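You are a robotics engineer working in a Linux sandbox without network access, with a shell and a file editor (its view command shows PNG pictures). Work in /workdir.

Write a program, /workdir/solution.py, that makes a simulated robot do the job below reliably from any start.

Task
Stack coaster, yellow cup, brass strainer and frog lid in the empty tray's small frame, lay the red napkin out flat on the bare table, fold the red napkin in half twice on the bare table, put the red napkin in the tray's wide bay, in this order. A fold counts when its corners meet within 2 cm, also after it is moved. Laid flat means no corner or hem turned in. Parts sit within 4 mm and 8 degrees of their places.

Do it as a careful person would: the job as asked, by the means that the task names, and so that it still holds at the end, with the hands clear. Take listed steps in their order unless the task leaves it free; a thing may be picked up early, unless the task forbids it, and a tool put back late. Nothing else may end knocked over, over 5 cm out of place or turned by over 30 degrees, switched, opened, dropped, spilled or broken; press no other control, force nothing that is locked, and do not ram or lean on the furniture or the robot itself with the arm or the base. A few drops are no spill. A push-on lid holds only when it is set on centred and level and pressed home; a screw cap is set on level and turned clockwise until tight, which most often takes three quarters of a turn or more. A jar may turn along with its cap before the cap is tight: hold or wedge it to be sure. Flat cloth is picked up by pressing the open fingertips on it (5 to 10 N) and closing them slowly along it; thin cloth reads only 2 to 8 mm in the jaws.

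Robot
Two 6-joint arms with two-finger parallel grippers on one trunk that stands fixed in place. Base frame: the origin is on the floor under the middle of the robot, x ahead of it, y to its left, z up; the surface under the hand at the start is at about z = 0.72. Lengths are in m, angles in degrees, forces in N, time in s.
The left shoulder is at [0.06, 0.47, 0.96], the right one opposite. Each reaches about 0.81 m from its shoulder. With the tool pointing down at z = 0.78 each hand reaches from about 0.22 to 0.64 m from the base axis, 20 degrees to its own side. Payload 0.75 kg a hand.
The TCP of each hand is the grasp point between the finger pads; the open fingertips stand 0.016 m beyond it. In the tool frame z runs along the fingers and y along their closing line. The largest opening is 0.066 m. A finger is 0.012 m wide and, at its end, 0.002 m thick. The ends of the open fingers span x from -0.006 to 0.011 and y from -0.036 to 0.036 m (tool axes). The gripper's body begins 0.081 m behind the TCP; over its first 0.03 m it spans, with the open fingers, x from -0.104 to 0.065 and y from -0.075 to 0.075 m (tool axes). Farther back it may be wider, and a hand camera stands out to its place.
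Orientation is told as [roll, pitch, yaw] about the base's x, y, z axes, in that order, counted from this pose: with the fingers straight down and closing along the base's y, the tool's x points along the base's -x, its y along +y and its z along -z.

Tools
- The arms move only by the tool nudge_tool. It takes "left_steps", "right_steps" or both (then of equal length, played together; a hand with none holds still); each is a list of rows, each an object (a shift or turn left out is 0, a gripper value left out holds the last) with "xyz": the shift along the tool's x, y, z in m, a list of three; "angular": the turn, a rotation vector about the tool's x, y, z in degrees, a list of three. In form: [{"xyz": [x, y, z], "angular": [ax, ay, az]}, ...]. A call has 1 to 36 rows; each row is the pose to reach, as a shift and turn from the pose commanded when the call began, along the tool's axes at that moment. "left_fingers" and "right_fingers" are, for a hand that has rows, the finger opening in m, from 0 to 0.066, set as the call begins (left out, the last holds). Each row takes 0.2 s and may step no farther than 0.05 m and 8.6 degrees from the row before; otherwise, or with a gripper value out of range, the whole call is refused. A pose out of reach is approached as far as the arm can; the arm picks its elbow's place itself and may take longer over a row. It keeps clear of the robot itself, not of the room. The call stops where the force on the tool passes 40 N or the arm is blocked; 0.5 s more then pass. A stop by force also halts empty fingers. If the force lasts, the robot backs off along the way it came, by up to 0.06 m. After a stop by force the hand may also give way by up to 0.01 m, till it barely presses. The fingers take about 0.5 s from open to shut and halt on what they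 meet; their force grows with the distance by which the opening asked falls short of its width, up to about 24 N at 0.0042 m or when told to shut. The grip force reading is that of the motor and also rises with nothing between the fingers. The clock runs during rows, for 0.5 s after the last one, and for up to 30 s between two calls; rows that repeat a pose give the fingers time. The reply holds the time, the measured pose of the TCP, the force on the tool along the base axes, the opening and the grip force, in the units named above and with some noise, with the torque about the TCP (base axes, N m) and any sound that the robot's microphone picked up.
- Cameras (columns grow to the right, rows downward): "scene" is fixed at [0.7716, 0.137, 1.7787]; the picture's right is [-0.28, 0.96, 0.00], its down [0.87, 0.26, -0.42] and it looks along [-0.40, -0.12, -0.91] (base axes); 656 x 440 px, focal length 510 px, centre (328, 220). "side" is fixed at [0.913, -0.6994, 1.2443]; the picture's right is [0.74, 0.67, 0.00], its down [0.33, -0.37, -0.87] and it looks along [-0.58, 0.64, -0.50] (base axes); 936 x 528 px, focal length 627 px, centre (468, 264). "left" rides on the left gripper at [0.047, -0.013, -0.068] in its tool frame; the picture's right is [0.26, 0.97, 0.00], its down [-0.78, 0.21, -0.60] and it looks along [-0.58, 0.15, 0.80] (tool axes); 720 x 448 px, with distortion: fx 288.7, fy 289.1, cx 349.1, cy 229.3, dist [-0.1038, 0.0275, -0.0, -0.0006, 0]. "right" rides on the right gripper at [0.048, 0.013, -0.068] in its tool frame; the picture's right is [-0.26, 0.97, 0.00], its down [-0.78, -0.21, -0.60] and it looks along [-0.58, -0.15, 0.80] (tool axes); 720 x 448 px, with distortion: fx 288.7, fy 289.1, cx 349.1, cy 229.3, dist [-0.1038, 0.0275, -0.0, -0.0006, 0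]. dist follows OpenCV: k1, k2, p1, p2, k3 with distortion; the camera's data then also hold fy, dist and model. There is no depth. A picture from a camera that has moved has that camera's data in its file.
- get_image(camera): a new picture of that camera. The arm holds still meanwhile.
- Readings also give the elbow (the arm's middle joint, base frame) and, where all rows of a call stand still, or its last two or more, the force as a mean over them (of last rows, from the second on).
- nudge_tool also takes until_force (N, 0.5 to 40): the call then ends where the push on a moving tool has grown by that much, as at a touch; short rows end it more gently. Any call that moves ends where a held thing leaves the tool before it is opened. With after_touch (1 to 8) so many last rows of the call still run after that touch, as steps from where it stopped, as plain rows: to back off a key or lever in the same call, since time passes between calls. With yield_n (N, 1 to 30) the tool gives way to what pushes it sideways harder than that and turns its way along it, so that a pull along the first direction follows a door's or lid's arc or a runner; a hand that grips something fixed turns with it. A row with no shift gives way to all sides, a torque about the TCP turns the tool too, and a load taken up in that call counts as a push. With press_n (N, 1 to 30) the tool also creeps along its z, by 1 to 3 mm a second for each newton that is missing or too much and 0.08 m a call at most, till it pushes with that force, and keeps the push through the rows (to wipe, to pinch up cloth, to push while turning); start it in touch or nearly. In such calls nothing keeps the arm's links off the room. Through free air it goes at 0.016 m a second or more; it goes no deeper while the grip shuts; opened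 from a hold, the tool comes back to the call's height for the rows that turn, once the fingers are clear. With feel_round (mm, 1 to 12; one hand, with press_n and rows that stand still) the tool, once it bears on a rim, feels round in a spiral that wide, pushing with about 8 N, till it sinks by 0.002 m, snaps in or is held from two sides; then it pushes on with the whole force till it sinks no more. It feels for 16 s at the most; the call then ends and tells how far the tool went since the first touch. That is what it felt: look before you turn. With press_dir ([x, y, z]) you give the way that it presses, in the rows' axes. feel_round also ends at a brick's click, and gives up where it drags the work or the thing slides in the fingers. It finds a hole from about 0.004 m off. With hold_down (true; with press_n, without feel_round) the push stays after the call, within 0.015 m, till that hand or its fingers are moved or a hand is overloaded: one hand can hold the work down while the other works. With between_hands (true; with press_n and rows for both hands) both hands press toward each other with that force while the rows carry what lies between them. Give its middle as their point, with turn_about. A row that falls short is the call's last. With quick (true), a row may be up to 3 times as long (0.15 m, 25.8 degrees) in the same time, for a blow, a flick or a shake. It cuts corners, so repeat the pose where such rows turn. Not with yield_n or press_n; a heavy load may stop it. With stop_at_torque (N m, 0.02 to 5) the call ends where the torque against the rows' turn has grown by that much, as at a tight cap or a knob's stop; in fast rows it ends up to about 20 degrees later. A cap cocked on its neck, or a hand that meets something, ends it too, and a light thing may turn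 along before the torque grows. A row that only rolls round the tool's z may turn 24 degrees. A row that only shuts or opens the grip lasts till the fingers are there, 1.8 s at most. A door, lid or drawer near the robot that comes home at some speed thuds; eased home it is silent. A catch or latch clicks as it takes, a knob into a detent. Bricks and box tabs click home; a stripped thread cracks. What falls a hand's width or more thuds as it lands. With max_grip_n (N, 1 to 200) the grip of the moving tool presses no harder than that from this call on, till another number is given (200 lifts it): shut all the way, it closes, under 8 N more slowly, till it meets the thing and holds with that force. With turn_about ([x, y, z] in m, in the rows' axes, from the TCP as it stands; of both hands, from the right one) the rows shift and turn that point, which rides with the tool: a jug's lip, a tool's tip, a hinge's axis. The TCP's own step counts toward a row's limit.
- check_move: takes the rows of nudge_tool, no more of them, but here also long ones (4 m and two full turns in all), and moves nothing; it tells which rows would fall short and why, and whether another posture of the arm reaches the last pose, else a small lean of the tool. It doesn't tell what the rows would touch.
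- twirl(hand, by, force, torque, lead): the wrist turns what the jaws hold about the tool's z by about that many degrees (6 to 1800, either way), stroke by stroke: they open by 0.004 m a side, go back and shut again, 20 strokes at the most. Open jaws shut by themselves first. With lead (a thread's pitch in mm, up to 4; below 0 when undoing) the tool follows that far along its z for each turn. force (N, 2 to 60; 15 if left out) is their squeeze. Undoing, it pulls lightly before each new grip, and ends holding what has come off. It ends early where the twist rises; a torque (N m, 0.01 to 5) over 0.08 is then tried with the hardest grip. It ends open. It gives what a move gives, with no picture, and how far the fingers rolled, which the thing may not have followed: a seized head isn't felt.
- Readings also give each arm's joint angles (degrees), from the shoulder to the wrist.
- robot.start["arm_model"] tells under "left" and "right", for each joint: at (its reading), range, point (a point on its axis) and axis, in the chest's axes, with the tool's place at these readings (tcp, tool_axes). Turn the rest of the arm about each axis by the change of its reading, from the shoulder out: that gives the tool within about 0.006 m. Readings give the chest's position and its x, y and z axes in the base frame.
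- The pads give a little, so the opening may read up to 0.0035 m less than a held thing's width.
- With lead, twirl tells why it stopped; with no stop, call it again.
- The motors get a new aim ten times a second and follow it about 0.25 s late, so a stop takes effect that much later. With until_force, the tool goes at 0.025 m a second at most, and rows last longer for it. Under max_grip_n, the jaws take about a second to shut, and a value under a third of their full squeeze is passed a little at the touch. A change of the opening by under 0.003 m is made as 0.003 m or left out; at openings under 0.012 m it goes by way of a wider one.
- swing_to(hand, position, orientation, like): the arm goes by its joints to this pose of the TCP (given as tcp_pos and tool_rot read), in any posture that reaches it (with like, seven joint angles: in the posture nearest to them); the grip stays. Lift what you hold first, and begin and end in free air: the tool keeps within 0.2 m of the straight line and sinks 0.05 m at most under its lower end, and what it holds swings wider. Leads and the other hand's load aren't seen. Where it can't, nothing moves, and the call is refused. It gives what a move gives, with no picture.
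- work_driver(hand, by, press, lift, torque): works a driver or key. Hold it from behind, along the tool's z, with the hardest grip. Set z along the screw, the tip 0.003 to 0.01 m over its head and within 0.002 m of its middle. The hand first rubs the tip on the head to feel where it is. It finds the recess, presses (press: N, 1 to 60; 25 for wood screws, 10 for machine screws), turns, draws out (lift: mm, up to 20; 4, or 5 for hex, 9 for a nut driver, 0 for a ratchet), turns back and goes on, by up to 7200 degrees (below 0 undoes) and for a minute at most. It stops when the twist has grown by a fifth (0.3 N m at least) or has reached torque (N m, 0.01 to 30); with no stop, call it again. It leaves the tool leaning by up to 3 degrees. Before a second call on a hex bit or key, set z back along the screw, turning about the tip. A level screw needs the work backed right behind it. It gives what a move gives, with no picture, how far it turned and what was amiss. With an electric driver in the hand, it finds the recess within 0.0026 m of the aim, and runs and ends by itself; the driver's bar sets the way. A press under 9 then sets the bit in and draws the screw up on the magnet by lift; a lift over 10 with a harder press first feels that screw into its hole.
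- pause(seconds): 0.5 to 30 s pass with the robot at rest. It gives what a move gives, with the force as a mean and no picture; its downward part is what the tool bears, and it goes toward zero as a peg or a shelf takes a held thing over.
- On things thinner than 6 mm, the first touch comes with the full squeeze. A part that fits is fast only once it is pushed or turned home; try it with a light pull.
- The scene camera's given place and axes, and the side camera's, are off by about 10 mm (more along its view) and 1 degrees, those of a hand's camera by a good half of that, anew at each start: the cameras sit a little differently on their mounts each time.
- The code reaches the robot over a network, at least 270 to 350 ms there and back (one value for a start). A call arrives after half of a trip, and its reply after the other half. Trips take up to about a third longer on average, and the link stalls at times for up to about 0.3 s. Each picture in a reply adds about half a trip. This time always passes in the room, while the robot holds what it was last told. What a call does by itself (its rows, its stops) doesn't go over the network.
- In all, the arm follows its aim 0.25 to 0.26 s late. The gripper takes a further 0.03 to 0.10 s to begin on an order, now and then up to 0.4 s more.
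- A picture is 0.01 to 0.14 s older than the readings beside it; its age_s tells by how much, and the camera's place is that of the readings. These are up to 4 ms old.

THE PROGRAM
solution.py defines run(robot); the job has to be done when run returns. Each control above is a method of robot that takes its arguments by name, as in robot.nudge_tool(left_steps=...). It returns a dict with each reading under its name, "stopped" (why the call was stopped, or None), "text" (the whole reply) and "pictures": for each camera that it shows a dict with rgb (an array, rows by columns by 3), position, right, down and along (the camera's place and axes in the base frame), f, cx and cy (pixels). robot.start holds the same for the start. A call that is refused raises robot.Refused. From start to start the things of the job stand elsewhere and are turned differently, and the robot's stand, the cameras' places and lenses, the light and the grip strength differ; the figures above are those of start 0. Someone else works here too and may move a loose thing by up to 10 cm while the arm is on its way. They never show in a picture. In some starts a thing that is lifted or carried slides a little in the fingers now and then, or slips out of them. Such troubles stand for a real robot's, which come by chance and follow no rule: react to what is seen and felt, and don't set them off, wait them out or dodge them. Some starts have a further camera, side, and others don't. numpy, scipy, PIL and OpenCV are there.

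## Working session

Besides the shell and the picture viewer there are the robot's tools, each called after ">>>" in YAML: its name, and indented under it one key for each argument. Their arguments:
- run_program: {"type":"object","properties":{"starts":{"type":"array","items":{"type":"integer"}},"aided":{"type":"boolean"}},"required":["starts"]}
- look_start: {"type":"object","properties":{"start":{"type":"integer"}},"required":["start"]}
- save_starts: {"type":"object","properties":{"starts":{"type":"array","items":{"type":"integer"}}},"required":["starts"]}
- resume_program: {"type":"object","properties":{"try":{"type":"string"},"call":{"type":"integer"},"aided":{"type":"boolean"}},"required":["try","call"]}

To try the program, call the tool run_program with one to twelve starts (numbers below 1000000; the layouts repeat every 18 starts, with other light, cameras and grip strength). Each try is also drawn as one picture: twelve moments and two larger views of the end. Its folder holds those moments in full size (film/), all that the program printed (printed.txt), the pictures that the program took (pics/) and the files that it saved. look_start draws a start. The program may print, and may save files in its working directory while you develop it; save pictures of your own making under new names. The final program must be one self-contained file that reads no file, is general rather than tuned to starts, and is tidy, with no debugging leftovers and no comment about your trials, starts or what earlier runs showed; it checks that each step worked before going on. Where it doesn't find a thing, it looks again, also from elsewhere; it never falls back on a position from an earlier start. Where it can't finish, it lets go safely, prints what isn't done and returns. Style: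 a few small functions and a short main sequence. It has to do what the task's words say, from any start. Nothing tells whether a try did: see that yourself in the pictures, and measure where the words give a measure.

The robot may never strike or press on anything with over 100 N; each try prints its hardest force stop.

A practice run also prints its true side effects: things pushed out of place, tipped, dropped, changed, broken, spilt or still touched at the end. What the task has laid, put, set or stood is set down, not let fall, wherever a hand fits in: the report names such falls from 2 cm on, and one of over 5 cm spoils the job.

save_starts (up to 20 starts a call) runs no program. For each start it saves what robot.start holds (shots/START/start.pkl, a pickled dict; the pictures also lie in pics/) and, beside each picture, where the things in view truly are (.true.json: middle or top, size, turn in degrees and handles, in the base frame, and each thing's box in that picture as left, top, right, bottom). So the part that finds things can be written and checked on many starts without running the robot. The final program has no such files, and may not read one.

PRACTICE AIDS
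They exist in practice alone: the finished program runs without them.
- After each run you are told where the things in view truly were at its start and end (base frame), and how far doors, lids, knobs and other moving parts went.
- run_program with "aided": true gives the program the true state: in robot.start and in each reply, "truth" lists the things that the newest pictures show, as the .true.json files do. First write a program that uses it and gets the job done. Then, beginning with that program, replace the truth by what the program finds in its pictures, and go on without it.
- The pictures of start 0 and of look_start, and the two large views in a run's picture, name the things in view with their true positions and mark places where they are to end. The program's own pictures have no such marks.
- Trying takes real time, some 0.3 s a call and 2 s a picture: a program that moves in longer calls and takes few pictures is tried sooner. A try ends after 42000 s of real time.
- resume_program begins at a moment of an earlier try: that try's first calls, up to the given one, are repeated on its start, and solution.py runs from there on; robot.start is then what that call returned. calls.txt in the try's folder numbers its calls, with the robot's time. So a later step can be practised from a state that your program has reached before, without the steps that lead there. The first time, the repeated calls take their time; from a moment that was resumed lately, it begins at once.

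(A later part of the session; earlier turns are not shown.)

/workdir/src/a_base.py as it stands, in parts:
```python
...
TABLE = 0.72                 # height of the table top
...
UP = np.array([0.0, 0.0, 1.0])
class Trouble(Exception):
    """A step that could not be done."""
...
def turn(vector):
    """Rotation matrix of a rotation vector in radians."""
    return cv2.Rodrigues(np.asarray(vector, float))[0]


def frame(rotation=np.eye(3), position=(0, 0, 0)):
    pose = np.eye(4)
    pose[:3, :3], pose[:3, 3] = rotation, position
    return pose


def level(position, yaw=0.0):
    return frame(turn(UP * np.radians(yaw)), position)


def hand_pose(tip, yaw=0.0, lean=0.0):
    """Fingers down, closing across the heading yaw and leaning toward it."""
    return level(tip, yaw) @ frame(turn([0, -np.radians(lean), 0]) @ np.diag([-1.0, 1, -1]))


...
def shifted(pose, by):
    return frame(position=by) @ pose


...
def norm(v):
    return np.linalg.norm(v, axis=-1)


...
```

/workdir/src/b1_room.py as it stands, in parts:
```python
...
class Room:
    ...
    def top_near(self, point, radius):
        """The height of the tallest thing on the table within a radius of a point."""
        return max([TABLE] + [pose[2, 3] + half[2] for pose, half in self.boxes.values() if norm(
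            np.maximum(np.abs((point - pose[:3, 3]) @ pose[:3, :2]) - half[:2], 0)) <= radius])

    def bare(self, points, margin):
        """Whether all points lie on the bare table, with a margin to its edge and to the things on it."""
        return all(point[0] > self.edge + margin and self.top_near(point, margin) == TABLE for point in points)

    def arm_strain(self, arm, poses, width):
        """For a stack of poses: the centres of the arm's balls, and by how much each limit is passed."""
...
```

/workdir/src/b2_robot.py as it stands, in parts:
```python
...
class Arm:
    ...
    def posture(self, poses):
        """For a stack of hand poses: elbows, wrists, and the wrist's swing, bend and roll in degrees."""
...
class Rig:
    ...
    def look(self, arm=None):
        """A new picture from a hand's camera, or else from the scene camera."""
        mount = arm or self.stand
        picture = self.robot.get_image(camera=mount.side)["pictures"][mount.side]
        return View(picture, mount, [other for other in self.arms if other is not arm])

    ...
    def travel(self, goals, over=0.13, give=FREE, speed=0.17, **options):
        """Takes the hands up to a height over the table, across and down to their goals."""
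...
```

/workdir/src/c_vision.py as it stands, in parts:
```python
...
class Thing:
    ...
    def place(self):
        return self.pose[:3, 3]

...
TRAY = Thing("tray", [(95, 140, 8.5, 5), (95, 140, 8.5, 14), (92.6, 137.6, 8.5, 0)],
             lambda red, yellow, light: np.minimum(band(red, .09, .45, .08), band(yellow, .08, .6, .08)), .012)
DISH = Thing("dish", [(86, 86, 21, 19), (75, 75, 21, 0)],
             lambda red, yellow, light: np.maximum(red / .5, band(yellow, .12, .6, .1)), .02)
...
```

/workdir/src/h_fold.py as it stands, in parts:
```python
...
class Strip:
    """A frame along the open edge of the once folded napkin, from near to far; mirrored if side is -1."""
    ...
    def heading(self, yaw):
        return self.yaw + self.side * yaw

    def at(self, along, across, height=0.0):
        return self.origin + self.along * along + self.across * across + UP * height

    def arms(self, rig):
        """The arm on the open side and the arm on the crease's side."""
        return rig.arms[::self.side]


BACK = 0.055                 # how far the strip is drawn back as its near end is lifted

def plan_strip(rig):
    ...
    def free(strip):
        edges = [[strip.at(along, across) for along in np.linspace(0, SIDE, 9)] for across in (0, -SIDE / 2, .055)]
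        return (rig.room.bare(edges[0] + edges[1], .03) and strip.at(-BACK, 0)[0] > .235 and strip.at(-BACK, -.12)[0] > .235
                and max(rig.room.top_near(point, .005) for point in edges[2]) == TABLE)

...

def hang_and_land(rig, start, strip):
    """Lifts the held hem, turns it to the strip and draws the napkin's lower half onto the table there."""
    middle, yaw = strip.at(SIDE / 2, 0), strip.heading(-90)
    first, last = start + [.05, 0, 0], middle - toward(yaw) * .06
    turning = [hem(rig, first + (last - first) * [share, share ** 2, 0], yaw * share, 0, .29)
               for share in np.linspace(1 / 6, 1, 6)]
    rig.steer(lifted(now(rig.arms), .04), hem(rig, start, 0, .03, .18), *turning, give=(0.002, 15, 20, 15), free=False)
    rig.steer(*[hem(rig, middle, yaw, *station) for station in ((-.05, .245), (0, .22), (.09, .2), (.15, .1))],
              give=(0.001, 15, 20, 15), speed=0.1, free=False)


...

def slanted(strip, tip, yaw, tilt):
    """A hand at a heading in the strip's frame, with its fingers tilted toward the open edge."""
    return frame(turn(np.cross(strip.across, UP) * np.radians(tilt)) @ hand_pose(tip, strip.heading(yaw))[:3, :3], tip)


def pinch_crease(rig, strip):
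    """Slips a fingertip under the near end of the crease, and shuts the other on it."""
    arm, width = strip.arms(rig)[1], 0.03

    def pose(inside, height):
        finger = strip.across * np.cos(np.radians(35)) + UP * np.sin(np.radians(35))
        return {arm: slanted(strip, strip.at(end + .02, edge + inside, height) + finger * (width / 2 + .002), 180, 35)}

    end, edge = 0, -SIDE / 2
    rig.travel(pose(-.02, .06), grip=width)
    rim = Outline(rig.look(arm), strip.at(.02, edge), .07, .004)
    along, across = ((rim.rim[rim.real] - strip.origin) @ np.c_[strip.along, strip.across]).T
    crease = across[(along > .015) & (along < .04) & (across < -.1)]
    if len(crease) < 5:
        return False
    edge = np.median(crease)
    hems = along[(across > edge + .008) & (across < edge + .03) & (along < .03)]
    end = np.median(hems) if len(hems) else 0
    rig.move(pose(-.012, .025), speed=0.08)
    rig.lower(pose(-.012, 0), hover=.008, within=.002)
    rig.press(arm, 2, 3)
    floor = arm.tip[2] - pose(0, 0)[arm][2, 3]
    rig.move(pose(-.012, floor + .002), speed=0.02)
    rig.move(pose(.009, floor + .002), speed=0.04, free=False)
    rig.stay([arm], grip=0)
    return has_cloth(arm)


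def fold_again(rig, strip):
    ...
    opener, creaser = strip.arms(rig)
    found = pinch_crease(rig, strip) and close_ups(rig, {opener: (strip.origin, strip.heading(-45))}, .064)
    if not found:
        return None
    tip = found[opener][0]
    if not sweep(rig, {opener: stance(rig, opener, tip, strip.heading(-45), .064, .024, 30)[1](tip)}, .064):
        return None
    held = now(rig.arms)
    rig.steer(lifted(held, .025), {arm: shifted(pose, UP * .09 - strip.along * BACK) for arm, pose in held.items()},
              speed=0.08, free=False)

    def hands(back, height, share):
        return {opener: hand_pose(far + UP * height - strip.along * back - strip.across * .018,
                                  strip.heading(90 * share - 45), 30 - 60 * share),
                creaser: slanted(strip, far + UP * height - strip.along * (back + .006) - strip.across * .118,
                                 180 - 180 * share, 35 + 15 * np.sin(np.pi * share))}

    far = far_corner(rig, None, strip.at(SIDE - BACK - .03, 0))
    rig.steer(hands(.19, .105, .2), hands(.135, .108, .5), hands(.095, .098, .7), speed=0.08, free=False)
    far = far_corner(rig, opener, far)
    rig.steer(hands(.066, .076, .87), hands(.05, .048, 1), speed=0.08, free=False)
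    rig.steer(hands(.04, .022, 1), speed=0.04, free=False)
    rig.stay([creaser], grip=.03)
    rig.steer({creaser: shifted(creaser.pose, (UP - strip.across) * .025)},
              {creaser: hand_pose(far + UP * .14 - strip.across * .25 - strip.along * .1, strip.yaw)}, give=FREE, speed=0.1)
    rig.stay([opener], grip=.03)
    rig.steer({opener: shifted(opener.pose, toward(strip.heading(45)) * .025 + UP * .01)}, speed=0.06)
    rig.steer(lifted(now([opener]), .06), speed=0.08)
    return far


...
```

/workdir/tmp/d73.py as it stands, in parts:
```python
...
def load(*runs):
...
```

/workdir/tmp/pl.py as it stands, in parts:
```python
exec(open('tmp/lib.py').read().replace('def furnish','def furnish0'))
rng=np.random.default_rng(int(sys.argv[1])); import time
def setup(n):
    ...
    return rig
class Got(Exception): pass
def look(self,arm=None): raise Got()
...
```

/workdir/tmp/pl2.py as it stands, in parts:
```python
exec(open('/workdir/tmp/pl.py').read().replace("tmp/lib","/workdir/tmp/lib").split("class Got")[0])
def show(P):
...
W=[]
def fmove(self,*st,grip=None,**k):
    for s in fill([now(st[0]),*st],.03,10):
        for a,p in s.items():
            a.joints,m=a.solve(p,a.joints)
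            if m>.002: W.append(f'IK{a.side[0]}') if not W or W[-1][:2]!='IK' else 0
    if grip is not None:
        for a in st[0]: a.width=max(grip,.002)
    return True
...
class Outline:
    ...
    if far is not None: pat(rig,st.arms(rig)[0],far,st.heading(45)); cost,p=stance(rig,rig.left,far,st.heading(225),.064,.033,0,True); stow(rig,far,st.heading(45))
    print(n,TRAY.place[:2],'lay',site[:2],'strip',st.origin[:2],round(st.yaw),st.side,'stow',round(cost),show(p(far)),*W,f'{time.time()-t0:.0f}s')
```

```bash
cd /workdir && python3 - <<'E'
p='src/h_fold.py'; s=open(p).read()
a=s.index("BACK = 0.055"); b=s.index("def hang_and_land")
s=s[:a]+'''    def slanted(self, tip, yaw, tilt):
        """A hand at a heading in this frame, with its fingers tilted toward the open edge."""
        return frame(turn(np.cross(self.across, UP) * np.radians(tilt)) @ hand_pose(tip, self.heading(yaw))[:3, :3], tip)


DRAWN = 0.095                # how far the strip slides back as its near end is lifted


def crease_pose(strip, place, twist):
    """A tilted hand, 30 mm open, whose lower fingertip stands at a place beside the crease."""
    return level(place, -twist * strip.side) @ strip.slanted(strip.across * .0139 + UP * .0098, 180, 35)


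def crease_twist(rig, strip):
    """The least turn from square at which the hand fits to the crease's near end, or None."""
    twists = (0, 8, -8, 16, 24, 32)
    poses = [crease_pose(strip, strip.at(.02, -SIDE / 2 + inside), twist) for twist in twists for inside in (-.02, .015)]
    over = rig.room.arm_strain(strip.arms(rig)[1], np.array(poses), .03)[1].reshape(len(twists), -1).max(1)
    return next((twist for twist, strain in zip(twists, over) if strain < -.002), None)


def plan_strip(rig):
    """The place for the first fold from which the hands reach all further steps most easily."""
    def cost(strip):
        opener, creaser = strip.arms(rig)
        reaches = [(opener, .255, -.15, .66, .76), (opener, .255, -.014, .58, .69), (opener, .017, -.017, .55, .68),
                   (creaser, .014, .06, .62, .76), (creaser, .014, -.014, .58, .69),
                   (creaser, SIDE - DRAWN - .046, -.118, .6, .74),
                   (rig.left, SIDE - DRAWN - .016, -.016, *((.55, .6) if strip.side > 0 else (.58, .7)))]
        return sum((max(0, norm((strip.at(along, across) - arm.shoulder)[:2]) - easy) / (hard - easy)) ** 2
                   for arm, along, across, easy, hard in reaches) + (strip.yaw / 60) ** 2

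    def fits(strip):
        edges = [[strip.at(along, across) for along in np.linspace(0, SIDE, 9)] for across in (0, -SIDE / 2, .055)]
        return (min(strip.at(-.055, across)[0] for across in (0, -.12)) > .235 and rig.room.bare(edges[0] + edges[1], .03)
                and rig.room.bare(edges[2], 0) and crease_twist(rig, strip) is not None)

    strips = [Strip([x, y], yaw, side) for x in rig.room.edge + np.arange(.032, .14, .012) for yaw in range(-35, 36, 5)
              for y in np.arange(DISH.place[1] + .1, TRAY.place[1] - .16, .012) for side in (1, -1)]
    strip = next(filter(fits, sorted(strips, key=cost)), None)
    if strip is None:
        raise Trouble("no room on the table to fold the napkin")
    return strip


'''+s[b:]
s=s.replace('''        return rig.arms[::self.side]


    def slanted''','''        return rig.arms[::self.side]

    def slanted''')
a=s.index("def slanted(strip"); b=s.index("    rig.travel(pose(-.02, .06)")
s=s[:a]+'''def pinch_crease(rig, strip):
    """Slips a fingertip under the near end of the crease, and shuts the other on it."""
    arm, twist = strip.arms(rig)[1], crease_twist(rig, strip) or 0

    def pose(inside, height):
        return {arm: crease_pose(strip, strip.at(end + .02, edge + inside, height), twist)}

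    end, edge = 0, -SIDE / 2
'''+s[b:]
s=s.replace("grip=width)\n    rim = Outline(rig.look(arm), strip.at(.02","grip=.03)\n    rim = Outline(rig.look(arm), strip.at(.02")
s=s.replace("strip.along * BACK)","strip.along * .055)").replace("SIDE - BACK - .03","SIDE - DRAWN")
s=s.replace('''slanted(strip, far + UP * height - strip.along * (back + .006) - strip.across * .118,
                                 180''','''strip.slanted(far + UP * height - strip.along * (back + .006) - strip.across * .118,
                                       180''')
s=s.replace("and rig.room.bare(edges[2], 0)","and max(rig.room.top_near(point, .005) for point in edges[2]) == TABLE")
open(p,'w').write(s)
p='tmp/pl2.py'; s=open(p).read()
s=s.replace("W.append(f'IK{a.side[0]}') if not W or W[-1][:2]!='IK' else 0","W.append(f'IK{a.side[0]}{sys._getframe(2).f_lineno}{np.degrees(a.joints).round()}') if not W or W[-1][:2]!='IK' else 0").replace("round(st.yaw),st.side","round(st.yaw),st.side,crease_twist(rig,st)")
open(p,'w').write(s)
E
(python3 tmp/pl2.py 0 > tmp/o0 2>&1 &  python3 tmp/pl2.py 1 > tmp/o1 2>&1; wait); cat tmp/o0 tmp/o1 | cut -c1-420; python3 -c "
import pickle; s=pickle.load(open('/workdir/shots/0/start.pkl','rb')); print(s['arm_model']['right']['range'])"
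```

```text
0 [0.385 0.32 ] lay [ 0.29  -0.011] strip [0.297 0.067] 15 1 -8 stow 0 t0 fold_again:149:1mm/t63 fold_again:151:1mm/t55 IKr151[ 46.  33. 113. 142.  29. 175.] 4s
2 [0.485 0.37 ] lay [0.383 0.016] strip [0.385 0.007] 35 1 0 stow 34 t20 spread:52:0mm/t57 spread:54:0mm/t54 hang_and_land:74:0mm/t69 fold_once:85:0mm/t67 close_ups:78:8mm/t22(R:far@0/10) sweep:85:8mm/t30(R:far@0/3) fold_again:149:0mm/t52 IKr149[ 27.  41.  86.  60.  60. 175.] 6s
4 [0.385 0.32 ] lay [ 0.29  -0.014] strip [0.285 0.022] 25 1 0 stow 0 t0 fold_again:149:1mm/t63 IKr151[ 46.  29. 115. 138.  18. 175.] 4s
6 [0.335 0.32 ] lay [ 0.29  -0.005] strip [0.295 0.067] 20 1 -8 stow 0 t0 fold_again:149:1mm/t62 fold_again:151:0mm/t53 IKr151[ 48.  33. 110. 142.  22. 175.] 4s
8 [0.385 0.32 ] lay [ 0.29  -0.013] strip [0.285 0.022] 25 1 0 stow 0 t0 fold_again:149:0mm/t63 IKr151[ 46.  29. 114. 137.  17. 175.] 4s
10 [0.385 0.22 ] lay [ 0.29  -0.109] strip [ 0.297 -0.064] 25 1 0 stow 64 t20 hang_and_land:74:5mm/t75(L:sing@9/10) fold_once:85:0mm/t76 fold_again:149:1mm/t64 IKr151[ 36.  23. 126. 138.  23. 175.] 7s
12 [0.485 0.42 ] lay [0.383 0.098] strip [0.385 0.114] 25 1 32 stow 0 t0 spread:52:0mm/t76 spread:54:0mm/t73 hang_and_land:73:0mm/t58 hang_and_land:74:0mm/t57 fold_again:149:0mm/t53 4s
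14 [0.385 0.42 ] lay [0.29  0.081] strip [0.285 0.065] 25 1 0 stow 0 t0 fold_again:149:0mm/t63 IKr149[ 43.  31. 113. 116.  35. 175.] 4s
16 [0.335 0.27 ] lay [ 0.29  -0.064] strip [ 0.307 -0.017] 35 1 0 stow 0 t0 fold_again:149:0mm/t63 IKr149[ 36.  30. 114. 109.  30. 175.] 4s
1 [0.385 0.32 ] lay [0.29  0.008] strip [0.297 0.039] 25 1 0 stow 0 t0 fold_again:149:1mm/t63 IKr151[ 46.  32. 110. 137.  18. 175.] 3s
3 [0.435 0.37 ] lay [0.333 0.059] strip [0.335 0.045] 30 1 0 stow 0 t0 fold_again:149:0mm/t64 IKr149[ 40.  35. 105. 110.  29. 175.] 4s
5 [0.385 0.42 ] lay [0.29  0.027] strip [0.285 0.066] 25 1 0 stow 0 t0 fold_again:149:0mm/t63 IKr149[ 44.  32. 113. 116.  35. 175.] 4s
7 [0.385 0.32 ] lay [0.29  0.014] strip [0.285 0.023] 25 1 0 stow 0 t0 fold_again:149:0mm/t63 IKr151[ 46.  29. 114. 137.  17. 175.] 3s
9 [0.385 0.22 ] lay [ 0.29  -0.104] strip [ 0.297 -0.011] 10 1 0 stow 80 t20 hang_and_land:74:5mm/t78(L:far@10/11) IKl74[  46.   70.   48.  150.   17. -175.] fold_once:85:4mm/t78(L:far@0/11) IKl85[  46.   70.   48.  150.   18. -175.] fold_again:149:0mm/t65 fold_again:151:0mm/t55 IKr151[ 37.  27. 129. 142.  39. 175.] 7s
11 [0.385 0.42 ] lay [0.29  0.107] strip [0.285 0.059] 25 1 0 stow 0 t0 fold_again:149:1mm/t63 IKr151[ 49.  33. 109. 137.  17. 175.] 4s
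13 [0.385 0.42 ] lay [0.29 0.09] strip [0.285 0.056] 25 1 0 stow 0 t0 fold_again:149:1mm/t63 IKr151[ 48.  33. 110. 140.  20. 175.] 4s
15 [0.435 0.37 ] lay [0.333 0.052] strip [0.335 0.045] 30 1 0 stow 0 t0 fold_again:149:0mm/t64 IKr149[ 40.  35. 105. 110.  29. 175.] 4s
17 [0.335 0.37 ] lay [0.29 0.  ] strip [0.295 0.064] 25 1 0 stow 0 t0 fold_again:149:0mm/t63 IKr149[ 43.  32. 112. 115.  35. 175.] 4s
[[-175.0, 175.0], [-104.0, 70.0], [0.0, 0.0], [2.0, 178.0], [-175.0, 175.0], [-105.0, 126.0], [-175.0, 175.0]]
```

```bash
cd /workdir && cat > tmp/pl3.py <<'E'
exec(open('/workdir/tmp/pl.py').read().replace("tmp/lib","/workdir/tmp/lib").replace("int(sys.argv[1])","0").split("class Got")[0])
np.set_printoptions(precision=0)
rig=setup(0); A=rig.right
for o,yaw in (((.316,.053),15),((.285,.022),25),((.385,.007),35)):
  st=Strip(o,yaw,1); far=st.at(SIDE-DRAWN,0)
  for bump in (15,0,-10):
    P=[crease_pose(st,st.at(.02,-SIDE/2),0),shifted(crease_pose(st,st.at(.02,-SIDE/2),0),UP*.09-st.along*.055)]+[st.slanted(far+UP*h-st.along*(b+.006)-st.across*.118,180-180*f,35+bump*np.sin(np.pi*f)) for b,h,f in ((.19,.105,.2),(.16,.107,.35),(.135,.108,.5),(.095,.098,.7),(.066,.076,.87),(.05,.048,1),(.04,.022,1))]
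    print(yaw,bump,*A.posture(np.array(P))[2])
E
python3 tmp/pl3.py; grep -E "^#" runs/068_start0/dev.txt | head -4 | cut -c1-260
```

```text
15 15 [ 56.  38. 161.] [ 52.  40. 170.] [  66.   43. -169.] [  69.   48. -145.] [  68.   51. -117.] [ 60.  53. -73.] [ 50.  54. -32.] [41. 54. -1.] [41. 54. -2.]
15 0 [ 56.  38. 161.] [ 52.  40. 170.] [  50.   41. -152.] [  47.   45. -122.] [ 45.  48. -93.] [ 42.  52. -55.] [ 41.  54. -24.] [41. 54. -1.] [41. 54. -2.]
15 -10 [ 56.  38. 161.] [ 52.  40. 170.] [  39.   42. -140.] [  32.   47. -107.] [ 29.  50. -78.] [ 30.  54. -44.] [ 35.  55. -19.] [41. 54. -1.] [41. 54. -2.]
25 15 [ 53.  44. 154.] [ 50.  47. 160.] [  60.   51. -175.] [  62.   56. -149.] [  62.   59. -121.] [ 56.  61. -77.] [ 48.  61. -38.] [40. 60. -9.] [40. 60. -9.]
25 0 [ 53.  44. 154.] [ 50.  47. 160.] [  48.   48. -162.] [  45.   51. -132.] [  44.   54. -103.] [ 41.  58. -64.] [ 40.  60. -32.] [40. 60. -9.] [40. 60. -9.]
25 -10 [ 53.  44. 154.] [ 50.  47. 160.] [  39.   47. -152.] [  33.   51. -119.] [ 30.  54. -89.] [ 31.  58. -54.] [ 35.  60. -28.] [40. 60. -9.] [40. 60. -9.]
35 15 [ 37.  70. 161.] [ 38.  69. 159.] [  46.   74. -169.] [  49.   80. -140.] [  50.   85. -108.] [ 47.  95. -58.] [ 41.  93. -27.] [35. 91. -3.] [35. 89. -5.]
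35 0 [ 37.  70. 161.] [ 38.  69. 159.] [  37.   71. -163.] [  36.   75. -132.] [  35.   81. -101.] [ 35.  95. -55.] [ 35.  93. -25.] [35. 91. -3.] [35. 89. -5.]
35 -10 [ 37.  70. 161.] [ 38.  69. 159.] [  31.   69. -159.] [  27.   74. -126.] [ 25.  79. -96.] [ 27.  95. -53.] [ 31.  93. -24.] [35. 91. -3.] [35. 89. -5.]
#1 pic {'camera': 'scene'}
#2 t=316.2 rt=71 21 {} l:[0.3528, 0.0342, 0.8577][-2.5, 2.6, 15.2] F[-6.4, 4.7, -1.2] w0.0024 r:[0.3793, -0.0618, 0.8484][3.3, -51.2, 98.5] F[-7.6, -0.4, 3.7] w0.0019  
#3 pic {'camera': 'side'}
#4 t=322.2 rt=92 23 {} l:[0.4544, 0.0643, 0.7995][-0.9, 33.6, 60.3] F[0.2, -2.4, 3.3] w0.0022 r:[0.4679, -0.0343, 0.7891][37.1, 1.2, 11.1] F[-11.1, -5.2, 2.6] w0.0019  
```

```bash
cd /workdir && sed -n '186,194p' runs/068_start0/calls.txt; grep -E "^#" runs/067_start0/dev.txt | sed -n '2,20p' | cut -c1-230; cat runs/067_start0/pics/221_right.json | head -c 700
```

```text
186 307.3 s get_image
187 310.0 s nudge_tool
188 310.3 s get_image
189 310.8 s get_image
190 316.2 s nudge_tool
191 316.5 s get_image
192 322.2 s nudge_tool
193 322.6 s get_image
194 324.8 s nudge_tool
#2 t=277.0 rt=3 4 {} l:[0.5707, 0.1124, 0.8659][16.0, -15.5, -117.5] F[4.2, -3.0, -5.3] w0.0454 r:[0.3263, 0.0446, 0.8514][6.1, -5.0, -34.0] F[0.2, 0.1, -4.6] w0.0451  
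#3 t=285.1 rt=8 36 {} r:[0.36, -0.1168, 0.865][0.4, -12.9, 99.9] F[5.0, 5.8, -3.9] w0.0451  
#4 t=291.1 rt=11 25 {'left_fingers': 0.03, 'right_fingers': 0.03} l:[0.3404, 0.0487, 0.8155][-1.9, -30.5, -26.2] F[0.6, -0.4, 2.3] w0.0305 r:[0.3789, -0.0881, 0.8074][-35.2, -11.6, 172.5] F[0.3, 0.9, 2.7] w0.03  
#5 pic {'camera': 'right'}
#6 t=294.2 rt=14 8 {} r:[0.3558, -0.0703, 0.7459][-32.3, -17.2, 165.3] F[-4.9, -5.3, 4.0] w0.03  
#7 t=296.3 rt=17 6 {} r:[0.3558, -0.0692, 0.7454][-32.0, -15.7, 168.0] F[-5.7, -5.4, 5.1] w0.0297  
#8 t=298.3 rt=21 6 {} r:[0.3591, -0.057, 0.7457][-32.6, -13.7, 169.4] F[-6.1, -11.5, 10.6] w0.0302  
#9 t=299.6 rt=24 1 {'right_fingers': 0.0} r:[0.3519, -0.0506, 0.7437][-32.7, -13.6, 170.6] F[-4.3, -5.1, 4.1] w0.0019  ['left_mean force: [-0.05, 0.19, 2.19]', 'right_mean force: [-4.7, -6.54, 5.82]']
#10 pic {'camera': 'right'}
#11 t=301.5 rt=30 3 {'left_fingers': 0.064} l:[0.3419, 0.0485, 0.764][-2.1, -29.1, -26.0] F[-2.7, 4.3, 3.2] w0.0645  
#12 t=303.0 rt=34 3 {} l:[0.3382, 0.0459, 0.7425][-2.0, -29.9, -26.4] F[-0.9, 1.7, 3.4] w0.0645  
#13 t=304.4 rt=37 3 {'press_n': 6, 'press_dir': [0.5085695959172318, 0.002945179869233272, 0.8610158488809143]} l:[0.3382, 0.0449, 0.7403][-1.6, -30.3, -27.1] F[-7.2, 10.8, 16.7] w0.0632  ['left_mean force: [-5.03, 8.76, 11.5]', '
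#14 t=306.9 rt=45 2 {'press_n': 6, 'press_dir': [0.5142787281591095, -0.0030864635170653435, 0.8576175508383715], 'left_fingers': 0.0} l:[0.3384, 0.0424, 0.7401][-2.2, -30.6, -26.8] F[-5.1, 6.8, 14.3] w0.0024  ['left_mean force: [
#15 pic {'camera': 'left'}
#16 t=310.0 rt=59 8 {} l:[0.2828, 0.0349, 0.8167][-1.1, -28.7, -27.2] F[2.0, -4.9, -5.6] w0.0022 r:[0.2903, -0.0574, 0.8314][-32.7, -14.0, 171.3] F[6.8, 6.7, -6.0] w0.0019  
#17 pic {'camera': 'side'}
#18 pic {'camera': 'scene'}
#19 t=316.1 rt=82 21 {} l:[0.3528, 0.038, 0.8422][-0.5, 2.8, 15.6] F[-6.7, 4.3, -0.8] w0.0024 r:[0.3741, -0.0584, 0.8405][3.4, -50.9, 98.8] F[-6.8, 1.2, 3.1] w0.0019  
#20 pic {'camera': 'side'}
{"position": [0.4016, -0.1068, 0.7812], "right": [-0.4982, -0.743, -0.447], "down": [-0.6243, -0.0503, 0.7796], "along": [-0.6016, 0.6674, -0.4388], "f": 288.7, "cx": 349.1, "cy": 229.3, "fy": 289.1, "dist": [-0.1038, 0.0275, -0.0, -0.0006, 0], "model": "radial", "age_s": 0.025}
```

```bash
cd /workdir && wc -l src/*.py dev/*.py
```

```text
   100 src/a_base.py
    89 src/b1_room.py
   247 src/b2_robot.py
   269 src/c_vision.py
   137 src/d_survey.py
   213 src/e_stack.py
   112 src/f_cloth.py
    78 src/g_lay.py
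   199 src/h_fold.py
    20 dev/cam.py
    17 dev/col.py
   102 dev/fit0.py
    58 dev/fit1.py
    72 dev/fit2.py
    21 dev/fric.py
   139 dev/hooks.py
    28 dev/kin.py
    28 dev/sfm.py
    22 dev/x1.py
    12 dev/x10.py
    18 dev/x2.py
     7 dev/x3.py
    13 dev/x4.py
    21 dev/x5.py
   116 dev/x6.py
    79 dev/x7.py
    19 dev/x8.py
    38 dev/x9.py
  2274 total
```

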